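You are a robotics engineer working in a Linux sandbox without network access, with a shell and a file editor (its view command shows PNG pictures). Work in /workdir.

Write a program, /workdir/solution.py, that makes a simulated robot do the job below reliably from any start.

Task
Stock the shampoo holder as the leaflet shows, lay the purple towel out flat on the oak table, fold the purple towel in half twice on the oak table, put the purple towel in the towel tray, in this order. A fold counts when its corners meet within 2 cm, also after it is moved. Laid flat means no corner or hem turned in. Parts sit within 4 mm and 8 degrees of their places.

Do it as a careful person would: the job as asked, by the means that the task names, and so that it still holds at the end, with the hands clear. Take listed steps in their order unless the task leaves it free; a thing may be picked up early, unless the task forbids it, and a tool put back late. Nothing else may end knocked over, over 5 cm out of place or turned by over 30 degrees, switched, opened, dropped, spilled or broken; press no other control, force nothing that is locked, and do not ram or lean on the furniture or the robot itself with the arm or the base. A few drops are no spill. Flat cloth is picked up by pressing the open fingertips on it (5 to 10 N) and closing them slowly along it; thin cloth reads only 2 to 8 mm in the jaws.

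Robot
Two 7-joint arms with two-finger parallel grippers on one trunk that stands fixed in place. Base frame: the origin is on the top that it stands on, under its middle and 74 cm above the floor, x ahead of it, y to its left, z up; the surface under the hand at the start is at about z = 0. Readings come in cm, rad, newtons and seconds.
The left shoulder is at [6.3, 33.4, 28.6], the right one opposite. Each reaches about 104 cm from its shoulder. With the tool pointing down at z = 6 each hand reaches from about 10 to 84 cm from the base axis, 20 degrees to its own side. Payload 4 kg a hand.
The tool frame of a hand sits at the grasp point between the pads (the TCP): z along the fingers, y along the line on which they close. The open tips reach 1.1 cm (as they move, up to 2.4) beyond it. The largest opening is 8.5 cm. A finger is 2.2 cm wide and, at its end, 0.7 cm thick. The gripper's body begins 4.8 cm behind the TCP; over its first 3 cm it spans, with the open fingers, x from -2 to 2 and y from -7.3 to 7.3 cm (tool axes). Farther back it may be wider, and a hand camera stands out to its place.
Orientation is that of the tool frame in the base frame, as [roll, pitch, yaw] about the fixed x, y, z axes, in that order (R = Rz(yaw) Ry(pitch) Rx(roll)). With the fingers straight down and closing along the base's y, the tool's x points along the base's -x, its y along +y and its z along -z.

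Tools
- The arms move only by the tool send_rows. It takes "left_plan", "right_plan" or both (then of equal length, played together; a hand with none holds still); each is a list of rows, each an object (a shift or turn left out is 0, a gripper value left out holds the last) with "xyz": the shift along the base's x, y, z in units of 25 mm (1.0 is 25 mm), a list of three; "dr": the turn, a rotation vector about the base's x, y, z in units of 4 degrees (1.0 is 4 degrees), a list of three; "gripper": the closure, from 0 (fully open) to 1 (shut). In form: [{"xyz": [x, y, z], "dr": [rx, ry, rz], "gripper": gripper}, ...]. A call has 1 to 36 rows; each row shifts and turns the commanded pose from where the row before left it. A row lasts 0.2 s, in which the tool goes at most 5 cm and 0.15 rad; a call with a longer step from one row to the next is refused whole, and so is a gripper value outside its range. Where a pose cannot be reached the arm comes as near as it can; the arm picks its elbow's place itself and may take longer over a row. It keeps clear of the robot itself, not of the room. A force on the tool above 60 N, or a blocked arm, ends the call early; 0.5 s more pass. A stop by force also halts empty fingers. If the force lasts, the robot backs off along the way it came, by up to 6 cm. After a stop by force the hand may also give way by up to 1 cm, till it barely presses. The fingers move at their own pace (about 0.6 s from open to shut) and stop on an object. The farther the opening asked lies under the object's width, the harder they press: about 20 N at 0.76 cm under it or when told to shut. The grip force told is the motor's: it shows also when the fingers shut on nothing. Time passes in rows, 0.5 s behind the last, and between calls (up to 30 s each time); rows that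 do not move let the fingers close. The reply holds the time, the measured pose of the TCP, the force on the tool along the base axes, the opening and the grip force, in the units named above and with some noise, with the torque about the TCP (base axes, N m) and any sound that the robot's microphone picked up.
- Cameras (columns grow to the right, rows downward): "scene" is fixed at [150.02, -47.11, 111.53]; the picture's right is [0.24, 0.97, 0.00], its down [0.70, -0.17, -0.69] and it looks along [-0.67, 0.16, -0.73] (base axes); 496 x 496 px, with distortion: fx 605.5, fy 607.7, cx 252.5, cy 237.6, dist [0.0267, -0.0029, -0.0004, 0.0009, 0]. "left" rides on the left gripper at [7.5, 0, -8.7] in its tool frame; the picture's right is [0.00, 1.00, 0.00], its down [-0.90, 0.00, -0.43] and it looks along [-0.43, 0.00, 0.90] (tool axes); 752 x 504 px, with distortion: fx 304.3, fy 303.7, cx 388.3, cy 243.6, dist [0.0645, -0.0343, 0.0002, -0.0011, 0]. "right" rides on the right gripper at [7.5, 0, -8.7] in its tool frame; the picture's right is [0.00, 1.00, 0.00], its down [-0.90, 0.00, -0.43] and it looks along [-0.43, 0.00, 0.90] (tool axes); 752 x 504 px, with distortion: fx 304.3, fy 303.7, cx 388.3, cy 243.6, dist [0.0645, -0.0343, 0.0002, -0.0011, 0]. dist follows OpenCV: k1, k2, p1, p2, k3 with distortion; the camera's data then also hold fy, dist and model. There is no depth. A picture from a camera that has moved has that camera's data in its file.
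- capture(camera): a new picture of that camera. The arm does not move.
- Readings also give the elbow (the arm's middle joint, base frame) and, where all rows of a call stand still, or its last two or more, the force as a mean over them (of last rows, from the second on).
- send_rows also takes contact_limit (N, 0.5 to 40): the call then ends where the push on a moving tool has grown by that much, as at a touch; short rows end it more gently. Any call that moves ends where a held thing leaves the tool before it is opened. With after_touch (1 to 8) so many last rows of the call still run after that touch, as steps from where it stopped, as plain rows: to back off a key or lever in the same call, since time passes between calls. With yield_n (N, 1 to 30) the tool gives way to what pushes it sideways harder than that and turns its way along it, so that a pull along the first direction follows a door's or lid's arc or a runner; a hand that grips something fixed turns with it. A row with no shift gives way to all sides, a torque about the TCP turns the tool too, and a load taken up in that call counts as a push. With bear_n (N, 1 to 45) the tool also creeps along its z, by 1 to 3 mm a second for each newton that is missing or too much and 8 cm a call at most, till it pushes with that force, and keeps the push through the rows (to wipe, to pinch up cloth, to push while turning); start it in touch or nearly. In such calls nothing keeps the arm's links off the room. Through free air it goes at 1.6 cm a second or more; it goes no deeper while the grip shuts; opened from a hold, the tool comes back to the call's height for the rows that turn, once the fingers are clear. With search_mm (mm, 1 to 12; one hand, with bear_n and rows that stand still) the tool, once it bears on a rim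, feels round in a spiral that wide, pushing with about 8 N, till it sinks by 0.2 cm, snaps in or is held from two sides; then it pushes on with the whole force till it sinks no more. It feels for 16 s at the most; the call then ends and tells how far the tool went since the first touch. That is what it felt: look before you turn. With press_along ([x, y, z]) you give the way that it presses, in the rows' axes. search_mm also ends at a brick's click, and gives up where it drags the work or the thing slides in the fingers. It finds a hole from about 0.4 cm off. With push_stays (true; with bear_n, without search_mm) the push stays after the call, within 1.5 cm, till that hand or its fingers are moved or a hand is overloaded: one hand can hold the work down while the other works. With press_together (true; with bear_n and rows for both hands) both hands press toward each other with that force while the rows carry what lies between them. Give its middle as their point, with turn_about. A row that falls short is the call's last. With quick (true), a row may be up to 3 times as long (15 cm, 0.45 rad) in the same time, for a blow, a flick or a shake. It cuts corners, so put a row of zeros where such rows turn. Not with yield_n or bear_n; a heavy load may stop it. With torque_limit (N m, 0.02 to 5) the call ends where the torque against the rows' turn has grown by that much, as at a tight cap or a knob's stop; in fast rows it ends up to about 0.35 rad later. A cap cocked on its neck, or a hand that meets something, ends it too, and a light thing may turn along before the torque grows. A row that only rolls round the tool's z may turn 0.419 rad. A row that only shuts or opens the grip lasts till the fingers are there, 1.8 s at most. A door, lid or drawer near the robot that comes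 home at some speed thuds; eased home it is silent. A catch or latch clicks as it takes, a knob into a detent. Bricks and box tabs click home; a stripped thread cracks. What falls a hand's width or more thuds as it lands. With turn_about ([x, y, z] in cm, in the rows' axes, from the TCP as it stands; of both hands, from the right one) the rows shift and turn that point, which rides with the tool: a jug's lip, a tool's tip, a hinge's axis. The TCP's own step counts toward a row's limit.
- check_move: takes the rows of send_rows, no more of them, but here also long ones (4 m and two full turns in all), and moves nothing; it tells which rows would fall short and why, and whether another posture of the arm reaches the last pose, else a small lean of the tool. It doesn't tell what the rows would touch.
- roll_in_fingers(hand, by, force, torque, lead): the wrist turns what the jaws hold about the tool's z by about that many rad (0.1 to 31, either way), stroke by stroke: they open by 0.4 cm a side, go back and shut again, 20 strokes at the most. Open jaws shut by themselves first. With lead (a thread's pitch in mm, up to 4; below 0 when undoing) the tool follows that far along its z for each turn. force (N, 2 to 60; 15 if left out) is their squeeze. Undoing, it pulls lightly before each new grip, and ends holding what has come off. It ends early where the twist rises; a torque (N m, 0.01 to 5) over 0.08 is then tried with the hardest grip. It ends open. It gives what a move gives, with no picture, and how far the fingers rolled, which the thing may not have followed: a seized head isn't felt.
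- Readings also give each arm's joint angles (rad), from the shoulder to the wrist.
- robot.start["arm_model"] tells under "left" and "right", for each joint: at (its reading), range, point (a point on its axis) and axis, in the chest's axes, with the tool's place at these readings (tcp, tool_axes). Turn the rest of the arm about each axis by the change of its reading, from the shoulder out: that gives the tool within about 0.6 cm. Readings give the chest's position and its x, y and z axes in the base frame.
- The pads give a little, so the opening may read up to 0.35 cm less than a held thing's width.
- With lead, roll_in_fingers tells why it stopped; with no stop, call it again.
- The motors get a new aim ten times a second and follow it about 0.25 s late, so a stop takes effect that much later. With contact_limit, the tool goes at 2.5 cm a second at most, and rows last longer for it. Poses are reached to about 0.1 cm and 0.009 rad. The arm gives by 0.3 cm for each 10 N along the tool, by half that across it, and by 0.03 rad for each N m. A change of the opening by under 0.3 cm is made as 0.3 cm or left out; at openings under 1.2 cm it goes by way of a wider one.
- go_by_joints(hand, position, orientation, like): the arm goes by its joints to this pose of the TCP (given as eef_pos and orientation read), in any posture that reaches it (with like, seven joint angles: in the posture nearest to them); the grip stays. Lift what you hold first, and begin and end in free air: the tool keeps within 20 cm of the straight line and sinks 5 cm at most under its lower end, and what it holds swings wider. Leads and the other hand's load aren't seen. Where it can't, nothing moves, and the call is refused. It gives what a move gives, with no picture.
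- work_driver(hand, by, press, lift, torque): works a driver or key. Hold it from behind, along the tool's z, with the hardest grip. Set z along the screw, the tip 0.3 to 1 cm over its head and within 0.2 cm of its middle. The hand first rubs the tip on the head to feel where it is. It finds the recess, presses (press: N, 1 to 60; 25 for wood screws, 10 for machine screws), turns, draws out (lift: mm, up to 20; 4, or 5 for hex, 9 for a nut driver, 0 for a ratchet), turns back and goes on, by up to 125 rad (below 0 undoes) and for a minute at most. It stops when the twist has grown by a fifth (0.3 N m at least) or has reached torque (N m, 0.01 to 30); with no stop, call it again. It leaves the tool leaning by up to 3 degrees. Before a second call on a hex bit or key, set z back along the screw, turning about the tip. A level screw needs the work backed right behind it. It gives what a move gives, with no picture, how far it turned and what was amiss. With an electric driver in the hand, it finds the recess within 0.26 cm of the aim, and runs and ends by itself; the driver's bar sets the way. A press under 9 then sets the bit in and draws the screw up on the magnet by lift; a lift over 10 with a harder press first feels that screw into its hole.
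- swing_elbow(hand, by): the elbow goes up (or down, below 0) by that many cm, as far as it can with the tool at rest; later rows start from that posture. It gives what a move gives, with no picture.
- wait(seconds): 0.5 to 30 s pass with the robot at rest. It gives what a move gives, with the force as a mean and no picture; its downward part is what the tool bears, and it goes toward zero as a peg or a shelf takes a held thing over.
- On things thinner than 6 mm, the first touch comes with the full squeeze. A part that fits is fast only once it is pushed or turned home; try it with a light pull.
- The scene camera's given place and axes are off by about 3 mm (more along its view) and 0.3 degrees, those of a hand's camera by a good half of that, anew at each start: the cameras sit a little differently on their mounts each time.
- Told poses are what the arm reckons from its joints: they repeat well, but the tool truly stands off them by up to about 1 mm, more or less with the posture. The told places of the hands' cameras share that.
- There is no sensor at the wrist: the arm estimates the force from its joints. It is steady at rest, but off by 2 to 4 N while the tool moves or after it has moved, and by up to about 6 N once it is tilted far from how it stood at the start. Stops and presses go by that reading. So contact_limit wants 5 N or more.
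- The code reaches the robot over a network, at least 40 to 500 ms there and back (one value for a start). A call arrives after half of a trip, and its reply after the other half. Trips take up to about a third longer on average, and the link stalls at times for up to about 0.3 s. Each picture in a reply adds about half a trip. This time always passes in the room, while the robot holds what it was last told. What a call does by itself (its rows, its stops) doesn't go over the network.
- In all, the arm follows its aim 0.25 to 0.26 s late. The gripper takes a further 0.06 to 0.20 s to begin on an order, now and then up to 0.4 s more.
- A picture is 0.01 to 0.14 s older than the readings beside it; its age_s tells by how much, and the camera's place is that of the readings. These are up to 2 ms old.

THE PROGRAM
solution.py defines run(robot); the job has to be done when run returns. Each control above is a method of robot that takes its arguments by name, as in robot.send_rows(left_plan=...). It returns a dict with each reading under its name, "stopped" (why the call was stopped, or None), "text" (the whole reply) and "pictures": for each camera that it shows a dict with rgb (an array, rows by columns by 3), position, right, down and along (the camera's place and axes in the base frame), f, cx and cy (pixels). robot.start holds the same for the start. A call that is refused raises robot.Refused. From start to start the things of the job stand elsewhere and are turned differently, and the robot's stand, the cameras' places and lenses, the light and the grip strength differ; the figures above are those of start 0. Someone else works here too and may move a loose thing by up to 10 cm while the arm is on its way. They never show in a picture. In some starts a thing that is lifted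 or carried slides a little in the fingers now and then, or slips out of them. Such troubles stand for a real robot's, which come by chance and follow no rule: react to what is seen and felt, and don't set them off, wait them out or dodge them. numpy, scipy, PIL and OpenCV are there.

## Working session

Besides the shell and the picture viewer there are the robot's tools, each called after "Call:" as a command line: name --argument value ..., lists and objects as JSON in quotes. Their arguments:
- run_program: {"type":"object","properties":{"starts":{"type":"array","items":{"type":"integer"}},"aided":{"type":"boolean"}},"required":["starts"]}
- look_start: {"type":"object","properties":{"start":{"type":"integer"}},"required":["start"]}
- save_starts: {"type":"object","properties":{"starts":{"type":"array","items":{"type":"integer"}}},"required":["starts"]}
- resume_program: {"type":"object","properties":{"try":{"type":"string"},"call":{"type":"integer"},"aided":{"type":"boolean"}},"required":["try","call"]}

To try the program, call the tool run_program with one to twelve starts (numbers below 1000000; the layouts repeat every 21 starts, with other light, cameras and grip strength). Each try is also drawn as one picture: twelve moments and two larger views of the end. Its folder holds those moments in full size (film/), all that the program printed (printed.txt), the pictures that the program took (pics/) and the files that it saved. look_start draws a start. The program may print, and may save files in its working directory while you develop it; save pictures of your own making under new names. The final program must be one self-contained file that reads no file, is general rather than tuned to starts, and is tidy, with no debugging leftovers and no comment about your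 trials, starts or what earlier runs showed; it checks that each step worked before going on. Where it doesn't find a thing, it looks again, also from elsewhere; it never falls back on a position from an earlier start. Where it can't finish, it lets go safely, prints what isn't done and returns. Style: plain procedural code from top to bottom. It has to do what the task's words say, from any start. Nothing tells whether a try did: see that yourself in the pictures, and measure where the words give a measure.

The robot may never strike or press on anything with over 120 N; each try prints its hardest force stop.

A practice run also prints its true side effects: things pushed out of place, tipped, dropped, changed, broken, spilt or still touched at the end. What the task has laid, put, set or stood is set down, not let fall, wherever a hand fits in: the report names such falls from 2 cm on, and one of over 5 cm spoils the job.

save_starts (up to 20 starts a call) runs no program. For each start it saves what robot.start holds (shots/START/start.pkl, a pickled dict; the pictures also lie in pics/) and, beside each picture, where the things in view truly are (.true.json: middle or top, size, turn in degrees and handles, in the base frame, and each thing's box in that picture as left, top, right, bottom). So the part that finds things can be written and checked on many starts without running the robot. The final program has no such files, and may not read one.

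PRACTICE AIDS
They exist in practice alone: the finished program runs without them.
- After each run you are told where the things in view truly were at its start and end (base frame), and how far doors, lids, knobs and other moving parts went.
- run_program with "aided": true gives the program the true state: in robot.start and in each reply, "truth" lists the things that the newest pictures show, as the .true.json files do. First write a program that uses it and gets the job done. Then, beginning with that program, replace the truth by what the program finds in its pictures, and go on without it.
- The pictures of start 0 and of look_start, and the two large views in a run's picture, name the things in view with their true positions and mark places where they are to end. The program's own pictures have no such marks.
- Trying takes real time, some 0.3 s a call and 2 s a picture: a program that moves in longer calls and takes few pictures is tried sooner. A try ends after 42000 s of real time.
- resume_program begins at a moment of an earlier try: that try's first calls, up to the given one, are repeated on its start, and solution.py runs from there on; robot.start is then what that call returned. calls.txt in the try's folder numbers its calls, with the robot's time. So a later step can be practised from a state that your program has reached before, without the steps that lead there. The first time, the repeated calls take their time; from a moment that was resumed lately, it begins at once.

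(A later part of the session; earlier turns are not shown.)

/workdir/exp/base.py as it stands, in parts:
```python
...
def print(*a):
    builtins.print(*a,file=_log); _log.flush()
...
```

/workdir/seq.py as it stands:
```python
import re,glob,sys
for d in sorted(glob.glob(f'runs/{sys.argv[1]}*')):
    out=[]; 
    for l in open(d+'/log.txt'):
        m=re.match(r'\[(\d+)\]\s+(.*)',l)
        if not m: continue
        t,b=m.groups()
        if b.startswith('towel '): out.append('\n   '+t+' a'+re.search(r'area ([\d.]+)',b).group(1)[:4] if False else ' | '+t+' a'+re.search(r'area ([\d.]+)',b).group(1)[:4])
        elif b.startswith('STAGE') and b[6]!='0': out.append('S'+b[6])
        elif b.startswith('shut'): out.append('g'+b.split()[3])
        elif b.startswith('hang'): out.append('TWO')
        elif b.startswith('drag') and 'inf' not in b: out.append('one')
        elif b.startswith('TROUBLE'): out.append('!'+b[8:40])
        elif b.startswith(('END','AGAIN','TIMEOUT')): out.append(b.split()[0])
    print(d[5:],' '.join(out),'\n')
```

Call:
run_program --starts '[252,253,254,255,256,257,258,259,260,261,262,263]'

```text
start 252: the program ran to its end; ended at 762 s after 330 calls; force stops 0; side effects: none; picture: runs/068_start252/film.png
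truly, at the start (base frame, cm): shampoo holder middle [52.1, -43.3, 1.5], turned 18.0 degrees; small shampoo bottle middle [47.0, -20.2, 5.8], turned -91.0 degrees; small rinse bottle middle [83.6, -37.1, 5.8], turned -33.0 degrees; scalp tonic bottle middle [71.3, -24.8, 5.8], turned -2.0 degrees; small mask tub middle [71.7, -48.1, 2.1], turned 42.0 degrees; scalp brush middle [57.2, -13.7, 2.4], turned 52.0 degrees; purple towel middle [29.9, -10.4, 2.1], its own corners [[32.3, -7.9, 0.3], [40.0, -11.4, 2.7], [38.8, -13.5, 4.5], [15.0, -20.2, 0.8]], 31% lying open; oak table top [28.8, -22.1, 0.0], turned 135.0 degrees; towel tray top [15.9, 16.6, 0.5], turned 135.0 degrees; shampoo holder leaflet middle [34.9, -60.6, 13.3], turned 129.0 degrees
truly, at the end (base frame, cm): shampoo holder middle [52.1, -43.3, 1.5], turned 18.0 degrees; small shampoo bottle middle [45.3, -41.8, 6.6], turned -121.0 degrees; small rinse bottle middle [51.0, -40.0, 6.6], turned 149.0 degrees; scalp tonic bottle middle [56.7, -38.1, 6.6], turned 148.0 degrees; small mask tub middle [49.2, -47.3, 2.9], turned 14.0 degrees; scalp brush middle [56.7, -44.9, 3.2], turned 82.0 degrees; purple towel middle [14.6, 17.7, 1.6], its own corners [[26.0, 21.2, 0.7], [26.3, 21.9, 1.2], [26.1, 21.8, 1.8], [25.7, 21.4, 2.4]], 26% lying open; oak table top [28.8, -22.1, 0.0], turned 135.0 degrees; towel tray top [15.9, 16.6, 0.5], turned 135.0 degrees; shampoo holder leaflet middle [34.9, -60.6, 13.3], turned 129.0 degrees

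start 253: the program ran to its end; ended at 1765 s after 674 calls; force stops 0; side effects: none; picture: runs/068_start253/film.png
truly, at the start (base frame, cm): shampoo holder middle [50.1, -29.2, 1.5], turned -70.0 degrees; small shampoo bottle middle [71.2, -28.0, 5.8], turned 10.0 degrees; small rinse bottle middle [64.3, -33.6, 5.8], turned 174.0 degrees; scalp tonic bottle middle [46.9, -13.5, 5.8], turned 113.0 degrees; small mask tub middle [64.9, -45.0, 2.1], turned -85.0 degrees; scalp brush middle [76.7, -3.6, 2.4], turned -68.0 degrees; purple towel middle [64.3, 11.5, 2.1], its own corners [[67.2, 12.3, 0.3], [72.4, 5.2, 2.8], [70.3, 4.5, 4.1], [46.3, 11.0, 0.7]], 31% lying open; oak table top [49.8, 9.0, 0.0], turned 90.0 degrees; towel tray top [68.0, 45.5, 0.5], turned 90.0 degrees; shampoo holder leaflet middle [27.8, -25.0, 13.3], turned 94.0 degrees
truly, at the end (base frame, cm): shampoo holder middle [50.1, -29.2, 1.5], turned -70.0 degrees; small shampoo bottle middle [51.5, -22.4, 6.6], turned -20.0 degrees; small rinse bottle middle [53.4, -28.0, 6.6], turned -111.0 degrees; scalp tonic bottle middle [55.4, -33.7, 6.6], turned 157.0 degrees; small mask tub middle [46.1, -26.6, 2.9], turned -70.0 degrees; scalp brush middle [48.7, -34.0, 3.2], turned -8.0 degrees; purple towel middle [67.9, 45.1, 1.6], its own corners [[78.5, 50.5, 1.9], [78.4, 50.9, 2.9], [78.3, 51.3, 0.7], [78.8, 50.6, 1.2]], 25% lying open; oak table top [49.8, 9.0, 0.0], turned 90.0 degrees; towel tray top [68.0, 45.5, 0.5], turned 90.0 degrees; shampoo holder leaflet middle [27.8, -25.0, 13.3], turned 94.0 degrees

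start 254: the program ran to its end; ended at 2133 s after 797 calls; force stops 0; side effects: none; picture: runs/068_start254/film.png
truly, at the start (base frame, cm): shampoo holder middle [57.8, -24.8, 1.5], turned -141.0 degrees; small shampoo bottle middle [62.6, -3.7, 5.8], turned 175.0 degrees; small rinse bottle middle [73.7, -34.7, 5.8], turned -20.0 degrees; scalp tonic bottle middle [49.6, 1.6, 5.8], turned -165.0 degrees; small mask tub middle [75.1, -11.6, 2.1], turned 146.0 degrees; scalp brush middle [75.5, -25.8, 2.4], turned 100.0 degrees; purple towel middle [59.7, 17.1, 2.2], its own corners [[63.6, 16.7, 0.3], [65.7, 8.3, 2.5], [63.6, 8.0, 3.9], [42.9, 22.4, 0.7]], 29% lying open; oak table top [49.8, 19.0, 0.0], turned 90.0 degrees; towel tray top [68.0, 55.5, 0.5], turned 90.0 degrees; towel tray middle [68.0, 55.5, 1.1], turned 90.0 degrees; shampoo holder leaflet middle [33.6, -8.6, 13.3], turned 92.0 degrees
truly, at the end (base frame, cm): shampoo holder middle [57.8, -24.8, 1.5], turned -141.0 degrees; small shampoo bottle middle [64.7, -23.8, 6.6], turned 161.0 degrees; small rinse bottle middle [60.1, -27.6, 6.6], turned -15.0 degrees; scalp tonic bottle middle [55.5, -31.3, 6.6], turned -120.0 degrees; small mask tub middle [59.2, -20.1, 2.9], turned 67.0 degrees; scalp brush middle [53.1, -24.9, 3.2], turned 25.0 degrees; purple towel middle [67.6, 56.8, 1.6], its own corners [[77.8, 63.7, 1.4], [76.8, 64.1, 0.7], [76.8, 64.3, 2.6], [77.8, 64.1, 1.9]], 27% lying open; oak table top [49.8, 19.0, 0.0], turned 90.0 degrees; towel tray top [68.0, 55.5, 0.5], turned 90.0 degrees

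start 255: the program ran to its end; ended at 1149 s after 477 calls; force stops 0; side effects: none; picture: runs/068_start255/film.png
truly, at the start (base frame, cm): shampoo holder middle [46.1, -39.5, 1.5], turned -41.0 degrees; small shampoo bottle middle [38.5, -26.0, 5.8], turned -22.0 degrees; small rinse bottle middle [59.9, -26.4, 5.8], turned -144.0 degrees; scalp tonic bottle middle [61.8, -13.5, 5.8], turned 25.0 degrees; small mask tub middle [66.1, -19.6, 2.1], turned 158.0 degrees; scalp brush middle [80.1, -25.4, 2.4], turned -63.0 degrees; purple towel middle [42.6, -11.5, 2.1], its own corners [[45.6, -9.1, 0.3], [53.1, -13.6, 3.4], [51.7, -15.4, 4.5], [27.6, -20.3, 0.7]], 29% lying open; oak table top [28.8, -22.1, 0.0], turned 135.0 degrees; shampoo holder leaflet middle [37.4, -62.4, 13.3], turned 127.0 degrees
truly, at the end (base frame, cm): shampoo holder middle [46.1, -39.5, 1.5], turned -41.0 degrees; small shampoo bottle middle [44.0, -32.9, 6.6], turned -37.0 degrees; small rinse bottle middle [48.4, -36.8, 6.6], turned -54.0 degrees; scalp tonic bottle middle [52.9, -40.6, 6.6], turned 70.0 degrees; small mask tub middle [41.3, -39.1, 2.9], turned 143.0 degrees; scalp brush middle [47.1, -44.4, 3.2], turned -18.0 degrees; purple towel middle [16.0, 17.4, 1.6], its own corners [[27.2, 20.5, 2.6], [27.9, 21.3, 1.8], [27.7, 21.6, 1.3], [27.4, 21.4, 0.7]], 26% lying open; oak table top [28.8, -22.1, 0.0], turned 135.0 degrees; towel tray top [15.9, 16.6, 0.5], turned 135.0 degrees; shampoo holder leaflet middle [37.4, -62.4, 13.3], turned 127.0 degrees

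start 256: the program ran to its end; ended at 1497 s after 577 calls; force stops 0; side effects: none; picture: runs/068_start256/film.png
truly, at the start (base frame, cm): shampoo holder middle [53.7, -43.2, 1.5], turned 114.0 degrees; small shampoo bottle middle [71.2, -51.0, 5.8], turned 157.0 degrees; small rinse bottle middle [64.2, -29.4, 5.8], turned 90.0 degrees; scalp tonic bottle middle [49.0, -19.5, 5.8], turned 161.0 degrees; small mask tub middle [74.4, -29.4, 2.1], turned 27.0 degrees; scalp brush middle [87.2, -35.2, 2.4], turned -8.0 degrees; purple towel middle [31.1, -8.4, 2.2], its own corners [[32.5, -5.5, 0.3], [42.4, -7.3, 1.8], [40.6, -9.4, 3.8], [17.7, -20.4, 0.8]], 28% lying open; oak table top [28.8, -22.1, 0.0], turned 135.0 degrees; towel tray top [15.9, 16.6, 0.5], turned 135.0 degrees; shampoo holder leaflet middle [34.3, -55.6, 13.3], turned 136.0 degrees
truly, at the end (base frame, cm): shampoo holder middle [53.7, -43.2, 1.5], turned 114.0 degrees; small shampoo bottle middle [53.0, -50.1, 6.6], turned -113.0 degrees; small rinse bottle middle [50.5, -44.6, 6.6], turned 150.0 degrees; scalp tonic bottle middle [48.0, -39.1, 6.6], turned -155.0 degrees; small mask tub middle [58.0, -45.6, 2.9], turned 177.0 degrees; scalp brush middle [54.9, -38.3, 3.2], turned -159.0 degrees; purple towel middle [15.1, 17.2, 1.6], its own corners [[26.2, 20.4, 2.6], [26.8, 20.9, 1.8], [26.9, 20.8, 1.2], [27.0, 20.1, 0.7]], 26% lying open; oak table top [28.8, -22.1, 0.0], turned 135.0 degrees; towel tray top [15.9, 16.6, 0.5], turned 135.0 degrees; shampoo holder leaflet middle [34.3, -55.6, 13.3], turned 136.0 degrees

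start 257: the program ran to its end; ended at 813 s after 366 calls; force stops 0; side effects: none; picture: runs/068_start257/film.png
truly, at the start (base frame, cm): shampoo holder middle [52.4, -45.7, 1.5], turned -53.0 degrees; small shampoo bottle middle [55.8, -24.8, 5.8], turned 27.0 degrees; small rinse bottle middle [48.6, -19.8, 5.8], turned -9.0 degrees; scalp tonic bottle middle [67.2, -37.3, 5.8], turned -55.0 degrees; small mask tub middle [72.4, -47.6, 2.1], turned -179.0 degrees; scalp brush middle [59.9, -17.5, 2.4], turned -56.0 degrees; purple towel middle [38.2, -17.8, 2.2], its own corners [[39.0, -14.9, 0.3], [48.2, -14.0, 1.9], [47.4, -15.5, 5.0], [30.4, -33.5, 0.8]], 30% lying open; oak table top [28.8, -22.1, 0.0], turned 135.0 degrees; towel tray top [15.9, 16.6, 0.5], turned 135.0 degrees; shampoo holder leaflet middle [26.0, -55.1, 13.3], turned 136.0 degrees; towel tray middle [15.9, 16.6, 1.1], turned 135.0 degrees
truly, at the end (base frame, cm): shampoo holder middle [52.4, -45.7, 1.5], turned -53.0 degrees; small shampoo bottle middle [51.9, -38.8, 6.6], turned -48.0 degrees; small rinse bottle middle [55.3, -43.6, 6.6], turned 51.0 degrees; scalp tonic bottle middle [59.0, -48.3, 6.6], turned 35.0 degrees; small mask tub middle [47.8, -44.3, 2.9], turned -74.0 degrees; scalp brush middle [52.5, -50.6, 3.2], turned -71.0 degrees; purple towel middle [15.1, 16.9, 1.7], its own corners [[26.7, 20.9, 2.0], [26.2, 19.9, 2.5], [26.7, 21.1, 0.7], [26.3, 21.6, 1.3]], 26% lying open; oak table top [28.8, -22.1, 0.0], turned 135.0 degrees; towel tray top [15.9, 16.6, 0.5], turned 135.0 degrees; shampoo holder leaflet middle [26.0, -55.1, 13.3], turned 136.0 degrees

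start 258: the program ran to its end; ended at 1606 s after 666 calls; force stops 0; side effects: none; picture: runs/068_start258/film.png
truly, at the start (base frame, cm): shampoo holder middle [56.6, -16.7, 1.5], turned -129.0 degrees; small shampoo bottle middle [83.9, -24.4, 5.8], turned 129.0 degrees; small rinse bottle middle [46.7, -34.1, 5.8], turned -75.0 degrees; scalp tonic bottle middle [76.5, -29.5, 5.8], turned -37.0 degrees; small mask tub middle [62.8, -33.1, 2.1], turned -77.0 degrees; scalp brush middle [74.3, -39.1, 2.4], turned -149.0 degrees; purple towel middle [66.2, 6.5, 2.1], its own corners [[69.6, 7.5, 0.3], [74.8, 0.0, 3.2], [72.4, -1.0, 4.5], [49.1, 8.1, 0.7]], 29% lying open; oak table top [49.8, 4.0, 0.0], turned 90.0 degrees; towel tray top [68.0, 40.5, 0.5], turned 90.0 degrees; shampoo holder leaflet middle [31.5, -19.6, 13.3], turned 90.0 degrees
truly, at the end (base frame, cm): shampoo holder middle [56.4, -17.4, 1.5], turned -129.0 degrees; small shampoo bottle middle [62.9, -15.0, 6.6], turned 39.0 degrees; small rinse bottle middle [59.2, -19.7, 6.6], turned -90.0 degrees; scalp tonic bottle middle [55.4, -24.4, 6.6], turned -19.0 degrees; small mask tub middle [56.5, -12.6, 2.9], turned 163.0 degrees; scalp brush middle [51.7, -18.6, 3.2], turned 136.0 degrees; purple towel middle [67.5, 41.0, 1.6], its own corners [[77.0, 34.1, 3.0], [77.8, 34.0, 1.8], [78.0, 34.5, 1.3], [77.5, 34.2, 0.7]], 27% lying open; oak table top [49.8, 4.0, 0.0], turned 90.0 degrees; towel tray top [67.9, 40.5, 0.5], turned 90.0 degrees

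start 259: the program ran to its end; ended at 2252 s after 820 calls; force stops 0; side effects: none; picture: runs/068_start259/film.png
truly, at the start (base frame, cm): shampoo holder middle [48.9, -38.9, 1.5], turned -13.0 degrees; small shampoo bottle middle [64.0, -28.7, 5.8], turned 175.0 degrees; small rinse bottle middle [55.0, -10.1, 5.8], turned -41.0 degrees; scalp tonic bottle middle [75.5, -28.4, 5.8], turned -164.0 degrees; small mask tub middle [60.0, -22.0, 2.1], turned -137.0 degrees; scalp brush middle [82.2, -33.8, 2.4], turned 76.0 degrees; purple towel middle [40.6, -12.0, 2.1], its own corners [[41.3, -8.4, 0.3], [50.4, -8.0, 2.7], [50.2, -10.1, 4.5], [31.6, -27.0, 0.7]], 29% lying open; oak table top [28.8, -22.1, 0.0], turned 135.0 degrees; shampoo holder leaflet middle [34.7, -56.9, 13.3], turned 136.0 degrees
truly, at the end (base frame, cm): shampoo holder middle [48.9, -38.9, 1.5], turned -13.0 degrees; small shampoo bottle middle [43.9, -34.1, 6.6], turned 113.0 degrees; small rinse bottle middle [49.6, -35.4, 6.6], turned 65.0 degrees; scalp tonic bottle middle [55.5, -36.8, 6.6], turned -28.0 degrees; small mask tub middle [44.3, -40.8, 2.9], turned -92.0 degrees; scalp brush middle [52.0, -42.5, 3.2], turned 106.0 degrees; purple towel middle [14.1, 18.9, 1.8], its own corners [[19.0, 30.2, 1.8], [18.5, 29.2, 2.8], [18.0, 29.8, 0.7], [19.1, 30.2, 1.2]], 26% lying open; oak table top [28.8, -22.1, 0.0], turned 135.0 degrees; towel tray top [15.9, 16.6, 0.5], turned 135.0 degrees; shampoo holder leaflet middle [34.7, -56.9, 13.3], turned 136.0 degrees

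start 260: the program ran to its end; ended at 989 s after 413 calls; force stops 0; side effects: none; picture: runs/068_start260/film.png
truly, at the start (base frame, cm): shampoo holder middle [49.6, -29.7, 1.5], turned -79.0 degrees; small shampoo bottle middle [80.9, -43.6, 5.8], turned 7.0 degrees; small rinse bottle middle [75.0, -50.2, 5.8], turned -126.0 degrees; scalp tonic bottle middle [66.7, -37.0, 5.8], turned 169.0 degrees; small mask tub middle [74.8, -21.6, 2.1], turned -6.0 degrees; scalp brush middle [65.1, -24.4, 2.4], turned 51.0 degrees; purple towel middle [61.4, 1.9, 2.1], its own corners [[64.5, 2.7, 0.3], [70.1, -4.0, 2.2], [68.1, -4.8, 5.0], [44.0, -0.8, 0.8]], 31% lying open; oak table top [49.8, 4.0, 0.0], turned 90.0 degrees; towel tray top [68.0, 40.5, 0.5], turned 90.0 degrees; shampoo holder leaflet middle [26.6, -28.5, 13.3], turned 90.0 degrees; towel tray middle [68.0, 40.5, 1.1], turned 90.0 degrees
truly, at the end (base frame, cm): shampoo holder middle [49.6, -29.7, 1.5], turned -79.0 degrees; small shampoo bottle middle [51.9, -23.2, 6.6], turned -39.0 degrees; small rinse bottle middle [53.0, -29.0, 6.6], turned -36.0 degrees; scalp tonic bottle middle [54.2, -34.9, 6.6], turned -117.0 degrees; small mask tub middle [45.9, -26.5, 2.9], turned 84.0 degrees; scalp brush middle [47.5, -34.1, 3.2], turned 6.0 degrees; purple towel middle [68.1, 41.3, 1.6], its own corners [[77.9, 35.1, 2.5], [78.7, 34.8, 1.8], [78.8, 35.4, 1.3], [78.4, 34.9, 0.7]], 26% lying open; oak table top [49.8, 4.0, 0.0], turned 90.0 degrees; towel tray top [68.0, 40.5, 0.5], turned 90.0 degrees; shampoo holder leaflet middle [26.6, -28.5, 13.3], turned 90.0 degrees

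start 261: the program ran to its end; ended at 2513 s after 917 calls; force stops 0; side effects: none; picture: runs/068_start261/film.png
truly, at the start (base frame, cm): shampoo holder middle [55.1, -7.7, 1.5], turned -173.0 degrees; small shampoo bottle middle [80.9, -20.1, 5.8], turned 145.0 degrees; small rinse bottle middle [68.6, -23.3, 5.8], turned 115.0 degrees; scalp tonic bottle middle [64.9, -34.2, 5.8], turned 108.0 degrees; small mask tub middle [68.9, -1.9, 2.1], turned -178.0 degrees; scalp brush middle [77.1, -29.9, 2.4], turned 63.0 degrees; purple towel middle [61.9, 10.2, 2.0], its own corners [[65.3, 10.2, 0.3], [67.9, 2.0, 2.8], [66.5, 2.3, 4.6], [45.0, 14.5, 0.8]], 31% lying open; oak table top [49.8, 14.0, 0.0], turned 90.0 degrees; towel tray top [68.0, 50.5, 0.5], turned 90.0 degrees; shampoo holder leaflet middle [27.1, -6.5, 13.3], turned 90.0 degrees; towel tray middle [68.0, 50.5, 1.1], turned 90.0 degrees
truly, at the end (base frame, cm): shampoo holder middle [55.1, -7.7, 1.5], turned -173.0 degrees; small shampoo bottle middle [61.5, -10.4, 6.6], turned 85.0 degrees; small rinse bottle middle [55.6, -11.2, 6.6], turned -110.0 degrees; scalp tonic bottle middle [49.7, -11.9, 6.6], turned -101.0 degrees; small mask tub middle [58.8, -4.2, 2.9], turned 63.0 degrees; scalp brush middle [51.1, -5.2, 3.2], turned -88.0 degrees; purple towel middle [68.1, 52.6, 1.7], its own corners [[58.6, 46.9, 2.5], [58.1, 48.0, 2.1], [57.4, 47.4, 1.6], [57.2, 47.6, 1.1]], 26% lying open; oak table top [49.8, 14.0, 0.0], turned 90.0 degrees

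start 262: the program ran to its end; ended at 1063 s after 432 calls; force stops 0; side effects: none; picture: runs/068_start262/film.png
truly, at the start (base frame, cm): shampoo holder middle [50.8, -27.5, 1.5], turned 178.0 degrees; small shampoo bottle middle [71.0, -54.4, 5.8], turned 102.0 degrees; small rinse bottle middle [71.0, -37.8, 5.8], turned -63.0 degrees; scalp tonic bottle middle [85.0, -29.6, 5.8], turned -78.0 degrees; small mask tub middle [63.1, -14.8, 2.1], turned -160.0 degrees; scalp brush middle [70.9, -27.8, 2.4], turned -139.0 degrees; purple towel middle [64.5, 3.7, 2.1], its own corners [[68.3, 3.8, 0.3], [71.1, -4.7, 3.2], [68.5, -5.1, 4.4], [47.8, 8.6, 0.7]], 29% lying open; oak table top [49.7, -1.0, 0.0], turned 90.0 degrees; towel tray top [68.0, 35.5, 0.5], turned 90.0 degrees; shampoo holder leaflet middle [29.1, -20.1, 13.3], turned 91.0 degrees; towel tray middle [68.0, 35.5, 1.1], turned 90.0 degrees
truly, at the end (base frame, cm): shampoo holder middle [50.8, -27.6, 1.5], turned 178.0 degrees; small shampoo bottle middle [56.7, -31.5, 6.6], turned 114.0 degrees; small rinse bottle middle [50.6, -31.2, 6.6], turned -48.0 degrees; scalp tonic bottle middle [44.7, -31.0, 6.6], turned -124.0 degrees; small mask tub middle [54.9, -24.9, 2.9], turned 49.0 degrees; scalp brush middle [47.1, -24.7, 3.2], turned 101.0 degrees; purple towel middle [67.5, 35.5, 1.7], its own corners [[78.9, 31.1, 2.0], [78.0, 31.7, 2.5], [78.7, 30.5, 0.7], [79.2, 30.7, 1.4]], 25% lying open; oak table top [49.7, -1.0, 0.0], turned 90.0 degrees; towel tray top [68.0, 35.5, 0.5], turned 90.0 degrees

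start 263: the program ran to its end; ended at 2239 s after 839 calls; force stops 0; side effects: none; picture: runs/068_start263/film.png
truly, at the start (base frame, cm): shampoo holder middle [59.5, -30.2, 1.5], turned -149.0 degrees; small shampoo bottle middle [66.3, -5.4, 5.8], turned -154.0 degrees; small rinse bottle middle [53.6, -2.2, 5.8], turned 33.0 degrees; scalp tonic bottle middle [77.1, -24.8, 5.8], turned -65.0 degrees; small mask tub middle [76.9, -13.8, 2.1], turned -24.0 degrees; scalp brush middle [78.8, -37.4, 2.4], turned 57.0 degrees; purple towel middle [60.2, 8.9, 2.1], its own corners [[63.6, 9.1, 0.3], [66.8, 1.3, 3.3], [64.2, 0.2, 4.4], [43.1, 13.9, 0.8]], 30% lying open; oak table top [49.8, 9.0, 0.0], turned 90.0 degrees; towel tray top [68.0, 45.5, 0.5], turned 90.0 degrees; shampoo holder leaflet middle [26.8, -11.4, 13.3], turned 93.0 degrees; towel tray middle [68.0, 45.5, 1.1], turned 90.0 degrees
truly, at the end (base frame, cm): shampoo holder middle [59.5, -30.2, 1.5], turned -149.0 degrees; small shampoo bottle middle [66.5, -30.2, 6.6], turned 175.0 degrees; small rinse bottle middle [61.4, -33.4, 6.6], turned 62.0 degrees; scalp tonic bottle middle [56.3, -36.5, 6.6], turned -5.0 degrees; small mask tub middle [61.4, -25.8, 2.9], turned -158.0 degrees; scalp brush middle [54.7, -29.8, 3.2], turned -63.0 degrees; purple towel middle [68.3, 46.4, 1.6], its own corners [[77.8, 39.5, 2.4], [78.4, 39.6, 1.8], [78.9, 41.0, 1.3], [78.3, 39.5, 0.7]], 27% lying open; oak table top [49.8, 9.0, 0.0], turned 90.0 degrees; towel tray top [68.0, 45.5, 0.5], turned 90.0 degrees
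```

```bash
cd /workdir; ls runs/068_start252 | grep -v -E '^(shot|corners)'; cat runs/068_start*/printed.txt | head; cat > judge.py <<'E'
import numpy as np,sys,re
src=open('final.py').read(); ns={}; exec(src,ns); P=ns['PARTS']
order=['shampoo bottle','rinse bottle','tonic bottle','mask tub','scalp brush']
for l in open(sys.argv[1]):
    if not l.strip(): continue
    a=[float(x) for x in re.findall(r'-?[\d.]+',l)]; s=a[0]; h=np.array([a[1],a[2],np.radians(a[3])]); parts=np.reshape(a[4:14],(5,2)); C=np.reshape(a[14:22],(4,2)); t=np.array([a[22],a[23],np.radians(a[24])])
    print(int(s),'seat err',[round(float(np.linalg.norm(ns['placed'](h,P[n]['seat'])-p)),2) for n,p in zip(order,parts)],'gap',round(ns['widest_gap'](C),2),'inside',round(ns['within'](t,ns['TRAY'],C).min(),1))
E
cat > /tmp/e068.txt <<'E'
252 52.1 -43.3 18 45.3 -41.8 51.0 -40.0 56.7 -38.1 49.2 -47.3 56.7 -44.9 26.0 21.2 26.3 21.9 26.1 21.8 25.7 21.4 15.9 16.6 135
253 50.1 -29.2 -70 51.5 -22.4 53.4 -28.0 55.4 -33.7 46.1 -26.6 48.7 -34.0 78.5 50.5 78.4 50.9 78.3 51.3 78.8 50.6 68 45.5 90
254 57.8 -24.8 -141 64.7 -23.8 60.1 -27.6 55.5 -31.3 59.2 -20.1 53.1 -24.9 77.8 63.7 76.8 64.1 76.8 64.3 77.8 64.1 68 55.5 90
255 46.1 -39.5 -41 44.0 -32.9 48.4 -36.8 52.9 -40.6 41.3 -39.1 47.1 -44.4 27.2 20.5 27.9 21.3 27.7 21.6 27.4 21.4 15.9 16.6 135
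256 53.7 -43.2 114 53.0 -50.1 50.5 -44.6 48.0 -39.1 58.0 -45.6 54.9 -38.3 26.2 20.4 26.8 20.9 26.9 20.8 27.0 20.1 15.9 16.6 135
257 52.4 -45.7 -53 51.9 -38.8 55.3 -43.6 59.0 -48.3 47.8 -44.3 52.5 -50.6 26.7 20.9 26.2 19.9 26.7 21.1 26.3 21.6 15.9 16.6 135
258 56.4 -17.4 -129 62.9 -15.0 59.2 -19.7 55.4 -24.4 56.5 -12.6 51.7 -18.6 77.0 34.1 77.8 34.0 78.0 34.5 77.5 34.2 67.9 40.5 90
259 48.9 -38.9 -13 43.9 -34.1 49.6 -35.4 55.5 -36.8 44.3 -40.8 52.0 -42.5 19.0 30.2 18.5 29.2 18.0 29.8 19.1 30.2 15.9 16.6 135
260 49.6 -29.7 -79 51.9 -23.2 53.0 -29.0 54.2 -34.9 45.9 -26.5 47.5 -34.1 77.9 35.1 78.7 34.8 78.8 35.4 78.4 34.9 68 40.5 90
261 55.1 -7.7 -173 61.5 -10.4 55.6 -11.2 49.7 -11.9 58.8 -4.2 51.1 -5.2 58.6 46.9 58.1 48.0 57.4 47.4 57.2 47.6 68 50.5 90
262 50.8 -27.6 178 56.7 -31.5 50.6 -31.2 44.7 -31.0 54.9 -24.9 47.1 -24.7 78.9 31.1 78.0 31.7 78.7 30.5 79.2 30.7 68 35.5 90
263 59.5 -30.2 -149 66.5 -30.2 61.4 -33.4 56.3 -36.5 61.4 -25.8 54.7 -29.8 77.8 39.5 78.4 39.6 78.9 41.0 78.3 39.5 68 45.5 90
E
python3 judge.py /tmp/e068.txt; python3 seq.py 068 | sed -e 's/ g[0-9.]*//g' -e 's/  */ /g' | cut -c1-1300
```

```text
calls.txt
film
film.png
log.txt
pics
printed.txt
solution.py
252 seat err [0.1, 0.1, 0.08, 0.1, 0.07] gap 0.78 inside 3.4
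253 seat err [0.06, 0.07, 0.18, 0.09, 0.15] gap 0.86 inside 3.7
254 seat err [0.07, 0.05, 0.05, 0.18, 0.18] gap 1.17 inside 1.2
255 seat err [0.02, 0.05, 0.08, 0.04, 0.18] gap 1.21 inside 2.6
256 seat err [0.17, 0.09, 0.15, 0.08, 0.23] gap 0.85 inside 3.8
257 seat err [0.2, 0.07, 0.18, 0.05, 0.07] gap 1.7 inside 3.6
258 seat err [0.05, 0.05, 0.16, 0.12, 0.02] gap 1.08 inside 3.5
259 seat err [0.04, 0.11, 0.06, 0.15, 0.1] gap 1.17 inside 2.2
260 seat err [0.08, 0.12, 0.08, 0.15, 0.03] gap 0.95 inside 3.7
261 seat err [0.16, 0.08, 0.08, 0.25, 0.25] gap 1.57 inside 3.7
262 seat err [0.16, 0.08, 0.07, 0.11, 0.15] gap 1.56 inside 3.3
263 seat err [0.08, 0.14, 0.18, 0.09, 0.07] gap 1.86 inside 3.6
068_start252 !the mask tub is not in the finge | 302 a0.31 one | 368 a0.48 TWO | 422 a0.82 TWO | 468 a1.01 S1 | 513 a0.50 S2 | 539 a0.25 S3 | 622 a0.23 S4 | 654 a0.24 S4 | 717 a0.25 END 

068_start253 | 282 a0.32 one | 314 a0.46 TWO | 369 a0.62 TWO | 424 a1.03 S1 | 481 a0.51 TWO | 530 a0.52 one | 577 a0.35 one | 610 a0.39 one | 642 a0.41 TWO | 697 a0.45 TWO | 752 a0.31 one | 784 a0.52 TWO | 836 a0.61 TWO | 888 a0.43 TWO | 941 a0.32 one | 974 a0.46 TWO | 1024 a0.62 TWO | 1078 a1.03 S1 | 1124 a0.51 S2 | 1150 a0.26 S3 | 1283 a0.24 S4 | 1312 a0.26 S4 | 1378 a0.50 TWO | 1430 a0.60 TWO | 1480 a1.02 S1 | 1527 a0.50 S2 | 1554 a0.25 S3 | 1646 a0.24 S4 | 1677 a0.25 S4 | 1727 a0.25 END 

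068_start254 !the right hand did not arrive [N | 355 a0.29 one | 396 a0.49 TWO | 461 a0.38 one | 496 a0.23 one | 528 a0.49 TWO | 587 a0.56 TWO | 659 a0.98 S1 | 708 a0.50 S2 | 735 a0.25 S3 | 801 a0.45 TWO | 870 a0.63 !the towel is not where it was | 888 a0.63 TWO | 952 a0.67 TWO | 1026 a1.0 S1 | 1073 a0.48 S2 | 1100 a0.25 S3 | 1168 a0.37 one | 1200 a0.48 TWO | 1264 a0.63 TWO | 1339 a0.93 TWO | 1396 a1.00 S1 | 1455 a0.49 S2 | 1482 a0.26 S3 | 1549 a0.38 one | 1586 a0.38 one | 1626 a0.39 one | 1662 a0.44 TWO | 1723 a0.62 TWO | 1792 a0.97 TWO | 1851 a1.0 S1 | 1904 a0.49 S2 | 1930 a0.24 S3 | 2006 a0.22 S4 | 2036 a0.25 S4 | 2084 a0.25 END 

068_start255 | 234 a0.30 one | 286 a0.53 TWO | 346 a0.70 TWO | 402 a0.83 TWO | 457 a1.02 S1 | 506 a0.51 S2 | 556 a0.25 S3 | 648 a0.44 TWO | 712 a0.55 TWO | 762 a0.54 TWO | 811 a1.01 S1 | 865 a0.50 S2 | 922 a0.25 S3 | 1016 a0.24 S4 | 1046 a0.25 S4 | 1107 a0.25 END 

068_start256 | 275 a0.29 one | 336 a0.52 TWO | 389 a0.88 TWO | 437 a1.00 S1 | 497 a0.51 S2 | 542 a0.25 S3 | 634 a0.49 TWO | 683 a0.53 TWO | 730 a0.45 TWO | 786 a0.33 one | 818 a0.48 TWO | 875 a0.99 S1 | 921 a0.50 S2 | 948 a0.26 S3 | 1038 a0.42 TWO | 1088 a0.58 TWO | 1140 a1.01 TWO | 1194 a0.99 S1 | 1240 a0.50 S2 | 1271 a0.25 S3 | 1356 a0.23 S4 | 1387 a0.24 S4 | 1449 a0.25 END 

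068_start257 | 228 a0.31 one | 257 a0.53 TWO | 309 a0.63 TWO | 353 a0.45 TWO | 400 a0.33 one | 432 a0.62 TWO | 484 a0.57 TWO | 540 a0.93 TWO | 596 a1.01 S1 | 637 a0.50 S2 | 662 a0.25 S3 | 742 a0.23 S4 | 771 a0.25 S4 END 

068_start258 | 259 a0.30 one | 292 a0.48 TWO | 346 a0.42 TWO | 394 a0.61 TWO | 445 a0.44 one | 477 a0.53 TWO | 532 a1.01 S1 | 587 a0.51 S2 | 617 a0.26 S3 | 677 a0.48 TWO | 734 a0.55 TWO | 793 a0.49 TWO | 850 a0.41 one | 883 a0.42 TWO | 935 a0.50 TWO | 992 a0.85 TWO | 1048 a1.02 S1 | 1103 a0.52 S2 | 1128 a0.25 S3 | 1185 a0.43 TWO | 1246 a0.69 TWO | 1301 a0.84 TWO | 1355 a1.00 S1 | 1404 a0.49 S2 | 1429 a0.25 S3 | 1497 a0.23 S4 | 1525 a0.25 S4 | 1568 a0.26 END 

068_start259 | 268 a0.30 one | 319 a0.37 one | 371 a0.50 TWO | 422 a0.45 TWO | 481 a0.43 TWO | 550 a0.54 one | 604 a0.49 !the left hand did not arrive | 667 a0.48 TWO | 737 a0.78 TWO | 797 a1.01 S1 | 862 a0.49 S2 | 894 a0.26 S3 !the right hand has no free way | 964 a0.27 one | 1005 a0.27 one | 1060 a0.26 one | 1115 a0.29 one | 1169 a0.44 one | 1228 a0.46 !the towel is not where it was | 1267 a0.46 !the towel is not where it was | 1284 a0.45 TWO | 1341 a0.56 TWO | 1399 a0.48 TWO !the towel slipped | 1486 a0.41 !the right hand has no free way | 1516 a0.40 TWO | 1586 a0.47 one | 1642 a0.46 TWO | 1705 a0.42 one !the towel slipped | 1748 a0.39 one | 1788 a0.51 TWO | 1843 a0.67 TWO | 1910 a0.87 TWO | 1977 a1.02 S1 | 2030 a0.50 S2 | 2067 a0.25 S3 | 2173 a0.21 S4 | 2205 a0.25 S4 END 

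068_start260 | 269 a0.32 one | 314 a0.50 TWO | 375 a0.63 TWO | 435 a0.92 TWO | 490 a1.02 S1 | 544 a0.50 S2 | 573 a0.25 S3 | 637 a0.32 one | 670 a0.58 TWO | 727 a1.03 S1 | 779 a0.51 S2 | 805 a0.25 S3 | 872 a0.23 S4 | 902 a0.25 S4 | 945 a0.25 END 

068_start261 | 285 a0.31 one | 328 a0.57 TWO | 392 a0.73 TWO | 458 a0.75 one | 493 a0.47 TWO | 556 a0.60 TWO | 632 a1.00 S1 | 684 a0.49 S2 | 714 a0.24 S3 | 785 a0.23 S4 | 815 a0.24 S4 | 893 a0.50 TWO | 958 a0.76 TWO | 1029 a1.01 S1 | 1083 a0.50 S2 | 1113 a0.25 S3 | 1175 a0.42 TWO | 1243 a0.66 TWO | 1323 a1.01 S1 | 1378 a0.5 S2 | 1404 a0.25 S3 | 1464 a0.47 TWO | 1531 a0.38 one | 1570 a0.45 TWO | 1634 a1.0 S1 | 1691 a0.50 S2 | 1722 a0.25 S3 | 1782 a0.41 TWO | 1856 a0.99 S1 | 1917 a0.50 S2 | 1942 a0.25 S3 | 2016 a0.22 S4 | 2043 a0.25 S4 | 2114 a0.26 !the left hand did not arrive | 2183 a0.26 S4 | 2246 a0.26 | 2306 a0.25 !the left hand did not arrive | 2372 a0.25 S4 !the left hand did not arrive | 2440 a0.25 S4 !the left hand did not arrive Non END 

068_start262 | 273 a0.30 one | 318 a0.58 TWO | 379 a0.81 TWO | 436 a1.01 S1 | 492 a0.51 S2 | 520 a0.26 S3 | 582 a0.40 TWO | 640 a0.61 TWO | 697 a0.52 TWO | 760 a0.42 one | 792 a0.43 TWO | 856 a1.01 S1 | 908 a0.50 S2 | 934 a0.25 S3 | 1000 a0.23 S4 | 1024 a0.24 S4 END 

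068_start263 | 329 a0.32 one | 370 a0.59 TWO | 420 a0.90 TWO | 475 a1.01 TWO | 524 a1.02 S1 | 573 a0.50 S2 | 608 a0.26 S3 | 705 a0.25 S4 | 736 a0.27 S4 | 788 a0.26 | 835 a0.26 | 884 a0.26 | 954 a0.51 TWO | 1012 a0.71 TWO | 1066 a0.90 TWO | 1122 a0.90 TWO | 1174 a1.01 S1 | 1219 a0.50 S2 | 1255 a0.25 S3 | 1350 a0.24 S4 | 1381 a0.27 S4 | 1426 a0.26 | 1475 a0.26 | 1541 a0.49 TWO | 1589 a0.57 TWO | 1636 a0.45 one | 1682 a0.38 one | 1732 a0.43 TWO | 1785 a0.79 TWO | 1833 a0.94 TWO | 1881 a1.01 S1 | 1927 a0.50 S2 | 1969 a0.26 S3 | 2056 a0.23 S4 | 2084 a0.25 S4 | 2140 a0.26 | 2195 a0.26 END 
```

```bash
cd /workdir; for s in $(seq 252 263); do echo == $s; grep -E 'CORNERS|EST|STROKE|UNFOLD| END|offsets|STAGE [23]|sizes' runs/068_start$s/log.txt | awk '/sizes/{sz=$5 $6; next} /STAGE 2/{printf "\nH %s ", sz; next} /STAGE 3/{printf "Q %s ", sz; next} /CORNERS tray/{printf "\n      tray"; next} /CORNERS/{next} /EST/{sub(/support.*all/,""); gsub(/ +/," "); printf "%s", $0; next} /STROKE/{printf " S%s%s@%s",$3,$4,$5; next} /offsets/{next} {printf " %s",$2}'; echo; done | sed -e 's/\.0,/,/g' | grep -v '^$' | cut -c1-190
```

```text
== 252
H [13.19,13.17]] Q [13.33,13.48]]  EST 1.36 u 0.7 1.2 1.2 -0.2 v -0.1 0.4 0.3 0.5 [30, 57, 55, 48.0]
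      tray EST 1.77 u 0.9 1.5 1.4 -0.2 v 0.6 0.3 0.3 0.4 [66, 42, 68, 37.0] S[1.4,0.0]@2.2
      tray EST 0.39 u 1.1 1.4 1.3 1.2 v 0.6 0.4 0.3 0.2 [80, 65, 56, 34.0] END
== 253
H [13.25,13.05]] Q [13.56,13.31]]  EST 1.31 u -0.2 0.9 1.1 0.0 v 0.6 -0.1 0.6 0.2 [55, 26, 77, 57.0]
      tray EST 2.21 u 0.4 0.8 0.9 -0.9 v -0.3 -0.9 -0.4 0.5 [80, 8, 87, 78.0] UNFOLD
H [12.8,13.05]] Q [13.35,13.23]]  EST 1.01 u -0.1 0.8 0.6 -0.2 v 0.3 0.5 0.7 0.6 [73, 63, 79, 61.0]
      tray EST 1.89 u 0.4 1.1 0.7 -0.8 v 1.0 0.2 0.1 0.4 [138, 149, 41, 47.0] S[-0.7,0.7]@1.5 S[2.1,0.0]@2.2
      tray EST 0.76 u 0.5 1.0 0.7 0.7 v 0.7 0.2 0.4 0.3 [93, 82, 36, 49.0] END
== 254
H [13.91,12.76]] Q [13.06,13.56]]  EST 2.21 u 0.4 1.4 1.4 0.4 v 0.8 0.6 0.6 -1.3 [50, 54, 62, 31.0] UNFOLD
H [12.9,12.79]] Q [12.77,13.2]]  EST 3.10 u -1.7 0.9 1.4 -0.7 v 0.8 -0.7 0.3 -0.6 [27, 1, 177, 33.0] UNFOLD
H [12.62,12.99]] Q [13.45,13.93]]  EST 1.31 u -0.0 1.2 1.3 0.3 v -0.3 -0.1 -0.1 0.5 [61, 31, 12, 73.0] UNFOLD
H [12.75,12.9]] Q [13.14,13.2]]  EST 1.53 u 0.2 1.5 1.2 0.1 v 0.5 -0.3 0.6 0.5 [62, 30, 101, 71.0]
      tray EST 1.46 u 0.2 1.5 1.2 0.4 v 0.3 -0.5 0.2 0.2 [29, 33, 66, 68.0] S[-2.1,1.4]@1.5 S[2.1,-1.0]@2.2
      tray EST 1.16 u 0.4 1.4 1.4 0.5 v 0.0 -0.3 -0.0 0.3 [16, 15, 54, 131.0] END
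== 255
H [13.64,13.19]] Q [13.14,13.56]]  EST 1.95 u 0.2 1.2 1.3 0.6 v 0.1 0.3 0.7 -1.1 [32, 33, 108, 26.0] UNFOLD
H [12.99,13.17]] Q [13.18,13.21]]  EST 1.25 u 0.1 1.3 1.3 0.1 v 0.4 0.4 0.6 0.3 [43, 45, 60, 44.0]
      tray EST 1.62 u 1.2 1.2 1.1 -0.2 v -0.3 -0.1 0.3 0.4 [56, 36, 105, 55.0] S[1,-0.4]@2.2
      tray EST 1.01 u 1.0 1.3 1.2 0.3 v -0.1 0.1 0.5 0.5 [53, 55, 86, 65.0] END
== 256
H [13.58,13.3]] Q [13.65,13.7]]  EST 1.92 u 0.8 1.4 1.3 0.3 v -0.2 -0.1 0.4 -1.3 [39, 31, 96, 46.0] UNFOLD
H [13.12,13.37]] Q [13.34,13.69]]  EST 1.69 u -0.1 0.9 1.2 -0.5 v 0.1 0.3 0.6 0.3 [22, 25, 75, 48.0] UNFOLD
H [13.29,13.01]] Q [13.16,13.17]]  EST 1.56 u -0.1 0.9 1.2 0.5 v 0.9 0.7 0.5 -0.5 [45, 37, 54, 62.0]
      tray EST 1.54 u 1.0 1.4 1.3 -0.0 v 1.3 0.8 0.7 0.1 [107, 61, 45, 61.0] S[1,0.7]@2.2
      tray EST 0.81 u 0.8 1.4 1.4 0.8 v 0.9 0.5 0.4 0.3 [103, 77, 67, 74.0] END
== 257
H [13.09,13.01]] Q [13.39,13.41]]  EST 1.46 u -0.1 0.4 1.1 0.2 v -0.5 0.4 0.4 0.4 [9, 27, 90, 63.0]
      tray EST 1.08 u 0.9 0.5 0.7 -0.1 v 0.1 -0.4 0.1 0.5 [114, 24, 58, 64.0] END
== 258
H [14.05,13.23]] Q [13.26,13.96]]  EST 1.75 u -0.3 1.0 1.2 1.1 v -0.6 -0.6 0.3 0.5 [20, 48, 50, 27.0] UNFOLD
H [13.6,13.21]] Q [13.3,13.61]]  EST 2.15 u 0.1 0.8 1.1 -0.3 v -0.0 0.6 0.4 -1.2 [1, 64, 66, 30.0] UNFOLD
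H [12.77,12.76]] Q [13.2,13.17]]  EST 1.71 u 0.1 0.8 1.3 -0.4 v 0.6 0.5 0.4 0.1 [64, 52, 70, 44.0]
      tray EST 2.08 u 1.0 1.4 1.2 -0.6 v 0.4 0.1 0.6 0.5 [53, 67, 120, 77.0] S[2.1,0.0]@2.2
      tray EST 1.00 u 1.0 1.5 1.4 0.5 v 0.4 0.1 0.5 0.4 [40, 45, 108, 65.0] END
== 259
H [12.89,12.75]] Q [14.01,13.44]]  EST 1.69 u 0.5 1.0 1.1 -0.2 v -0.5 -0.7 0.1 0.5 [53, 10, 84, 77.0] UNFOLD
H [12.97,13.2]] Q [13.43,13.28]]  EST 1.10 u 0.1 1.1 0.9 0.1 v 0.3 0.6 -0.0 0.1 [14, 139, 15, 82.0]
      tray EST 1.14 u 0.1 1.2 1.1 0.1 v 0.5 0.2 0.3 -0.2 [75, 47, 64, 67.0] END
== 260
H [13.19,13.05]] Q [13.33,13.46]]  EST 1.87 u 0.9 1.2 1.5 0.9 v 0.3 0.5 0.5 -1.2 [49, 50, 69, 49.0] UNFOLD
H [13.2,13.04]] Q [13.5,13.2]]  EST 1.45 u 0.1 1.0 1.3 0.0 v 0.5 0.3 0.6 -0.1 [61, 46, 69, 44.0]
      tray EST 1.63 u 1.3 1.2 1.2 -0.3 v 0.9 0.7 0.8 0.5 [67, 41, 18, 85.0] S[2.1,0.0]@2.2
      tray EST 0.84 u 1.2 1.3 1.3 0.5 v 0.5 0.8 0.8 0.4 [58, 35, 15, 84.0] END
== 261
H [13.23,12.48]] Q [13.35,13.14]]  EST 1.19 u 0.5 1.0 1.1 0.5 v 0.7 0.6 0.7 -0.3 [36, 20, 57, 43.0]
      tray EST 2.03 u 1.2 1.4 -0.1 0.2 v 1.0 0.7 -0.5 0.2 [103, 93, 6, 73.0] UNFOLD
H [13.03,13.07]] Q [13.51,13.13]]  EST 1.26 u 1.1 0.5 1.3 0.5 v 0.1 -0.2 0.7 -0.3 [79, 9, 114, 44.0] UNFOLD
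H [13.22,13.76]] Q [14.11,13.06]]  EST 2.68 u 0.3 1.2 1.3 0.4 v 0.0 0.7 0.4 -1.9 [9, 68, 78, 19.0] UNFOLD
H [13.01,13.57]] Q [13.36,13.14]]  EST 1.96 u 1.1 1.5 1.3 0.2 v 0.6 0.8 0.7 -0.7 [27, 68, 55, 47.0] UNFOLD
H [13.21,13.1]] Q [13.47,13.28]]  EST 1.52 u 1.5 1.1 1.6 0.1 v 0.4 0.4 0.3 0.6 [47, 38, 34, 60.0]
      tray EST 2.22 u 0.3 1.0 0.4 -1.1 v 0.4 0.6 -1.0 0.6 [25, 60, 16, 36.0] S[0.4,1.8]@1.5 S[2.1,-1.4]@2.2
      tray EST 2.04 u -0.7 0.8 1.0 -0.1 v 0.2 0.5 -0.8 0.5 [15, 89, 16, 34.0] S[-2.1,1.8]@1.5 S[1.4,-1.8]@2.2
      tray EST 2.48 u 0.8 0.5 -0.5 0.6 v -0.6 -0.2 0.7 -1.6 [11, 25, 62, 0.0] S[-1.4,-1.4]@1.5 S[1.4,2.4]@2.2
      tray EST 2.53 u 0.6 0.7 1.2 -0.9 v -1.3 -0.4 -0.8 0.7 [4, 46, 24, 39.0] S[-2.8,0.4]@1.5 S[2.8,-2.8]@2.2
      tray EST 1.29 u 0.3 1.0 0.3 -0.3 v 0.4 0.7 -0.0 0.6 [18, 96, 24, 58.0] S[0.7,0.0]@2.2
      tray EST 1.34 u 0.5 1.3 0.6 -0.1 v 0.4 0.6 -0.1 0.5 [36, 89, 16, 32.0] S[0.7,0.0]@2.2
      tray EST 1.19 u 1.0 1.0 0.4 -0.1 v 0.2 0.5 -0.2 0.5 [44, 49, 16, 43.0] END
== 262
H [13.8,12.92]] Q [13.57,13.61]]  EST 2.14 u 0.1 1.7 1.3 0.3 v -0.1 -0.2 0.4 -1.5 [58, 65, 134, 27.0] UNFOLD
H [13.49,13.26]] Q [13.16,13.09]]  EST 1.49 u 0.1 1.3 1.4 0.5 v 0.4 0.6 0.4 -0.7 [17, 110, 86, 28.0]
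      tray EST 1.43 u 0.7 1.3 1.1 0.3 v 0.5 0.5 0.1 -0.5 [37, 132, 96, 101.0] END
== 263
H [12.94,12.91]] Q [13.51,13.66]]  EST 1.29 u 0.4 1.1 1.2 0.2 v 0.3 -0.3 -0.1 0.7 [74, 41, 43, 83.0]
      tray EST 3.04 u 0.7 1.1 0.7 -0.9 v -0.8 -1.7 -0.9 0.5 [84, 15, 62, 99.0] S[-0.4,1.4]@1.5 S[2.8,-2.8]@2.2
      tray EST 1.51 u 0.9 0.8 0.8 0.6 v -0.9 0.3 -0.1 0.6 [10, 52, 20, 80.0] S[-2.8,-2.4]@1.5 S[0.7,0.4]@2.2
      tray EST 2.77 u 1.2 1.0 0.3 -1.4 v 0.9 -1.3 -1.0 0.2 [351, 24, 36, 26.0] S[0,2.8]@1.5 S[2.8,-2.1]@2.2
      tray EST 1.81 u 0.5 -0.2 1.0 0.1 v 0.7 0.1 -0.8 0.8 [117, 2, 48, 70.0] UNFOLD
H [13.04,12.77]] Q [13.74,13.82]]  EST 1.50 u 1.3 1.0 0.9 -0.1 v 0.0 -0.3 -0.3 0.6 [81, 21, 23, 95.0]
      tray EST 2.57 u -0.4 1.2 -0.2 -1.1 v -0.9 -0.7 -0.7 0.5 [3, 110, 18, 49.0] S[-2.4,-0.4]@1.5 S[2.8,-1.4]@2.2
      tray EST 1.62 u 1.2 0.4 0.2 -0.3 v 0.8 -0.3 -0.3 0.5 [235, 11, 18, 59.0] S[2.4,1.4]@1.5 S[-0.7,-0.7]@2.2
      tray EST 1.12 u 0.9 1.1 0.9 0.8 v -0.4 -0.0 -0.5 0.6 [7, 15, 14, 143.0] UNFOLD
H [12.77,13.12]] Q [13.35,13.53]]  EST 1.10 u 0.4 1.2 1.3 0.3 v 0.7 -0.0 0.1 0.5 [102, 28, 62, 76.0]
      tray EST 2.15 u 1.0 1.1 1.1 -0.8 v 0.1 -0.5 -0.5 0.5 [105, 20, 40, 74.0] S[-0.7,1.8]@1.5 S[2.8,-2.1]@2.2
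      tray EST 1.62 u 0.5 1.3 1.1 0.5 v 0.7 -0.7 0.3 0.5 [103, 38, 72, 67.0] S[-1.4,2.1]@1.5 S[1,-2.1]@2.2
      tray EST 0.61 u 0.8 1.0 1.0 0.4 v 0.4 0.5 0.5 0.5 [20, 43, 47, 56.0] END
```

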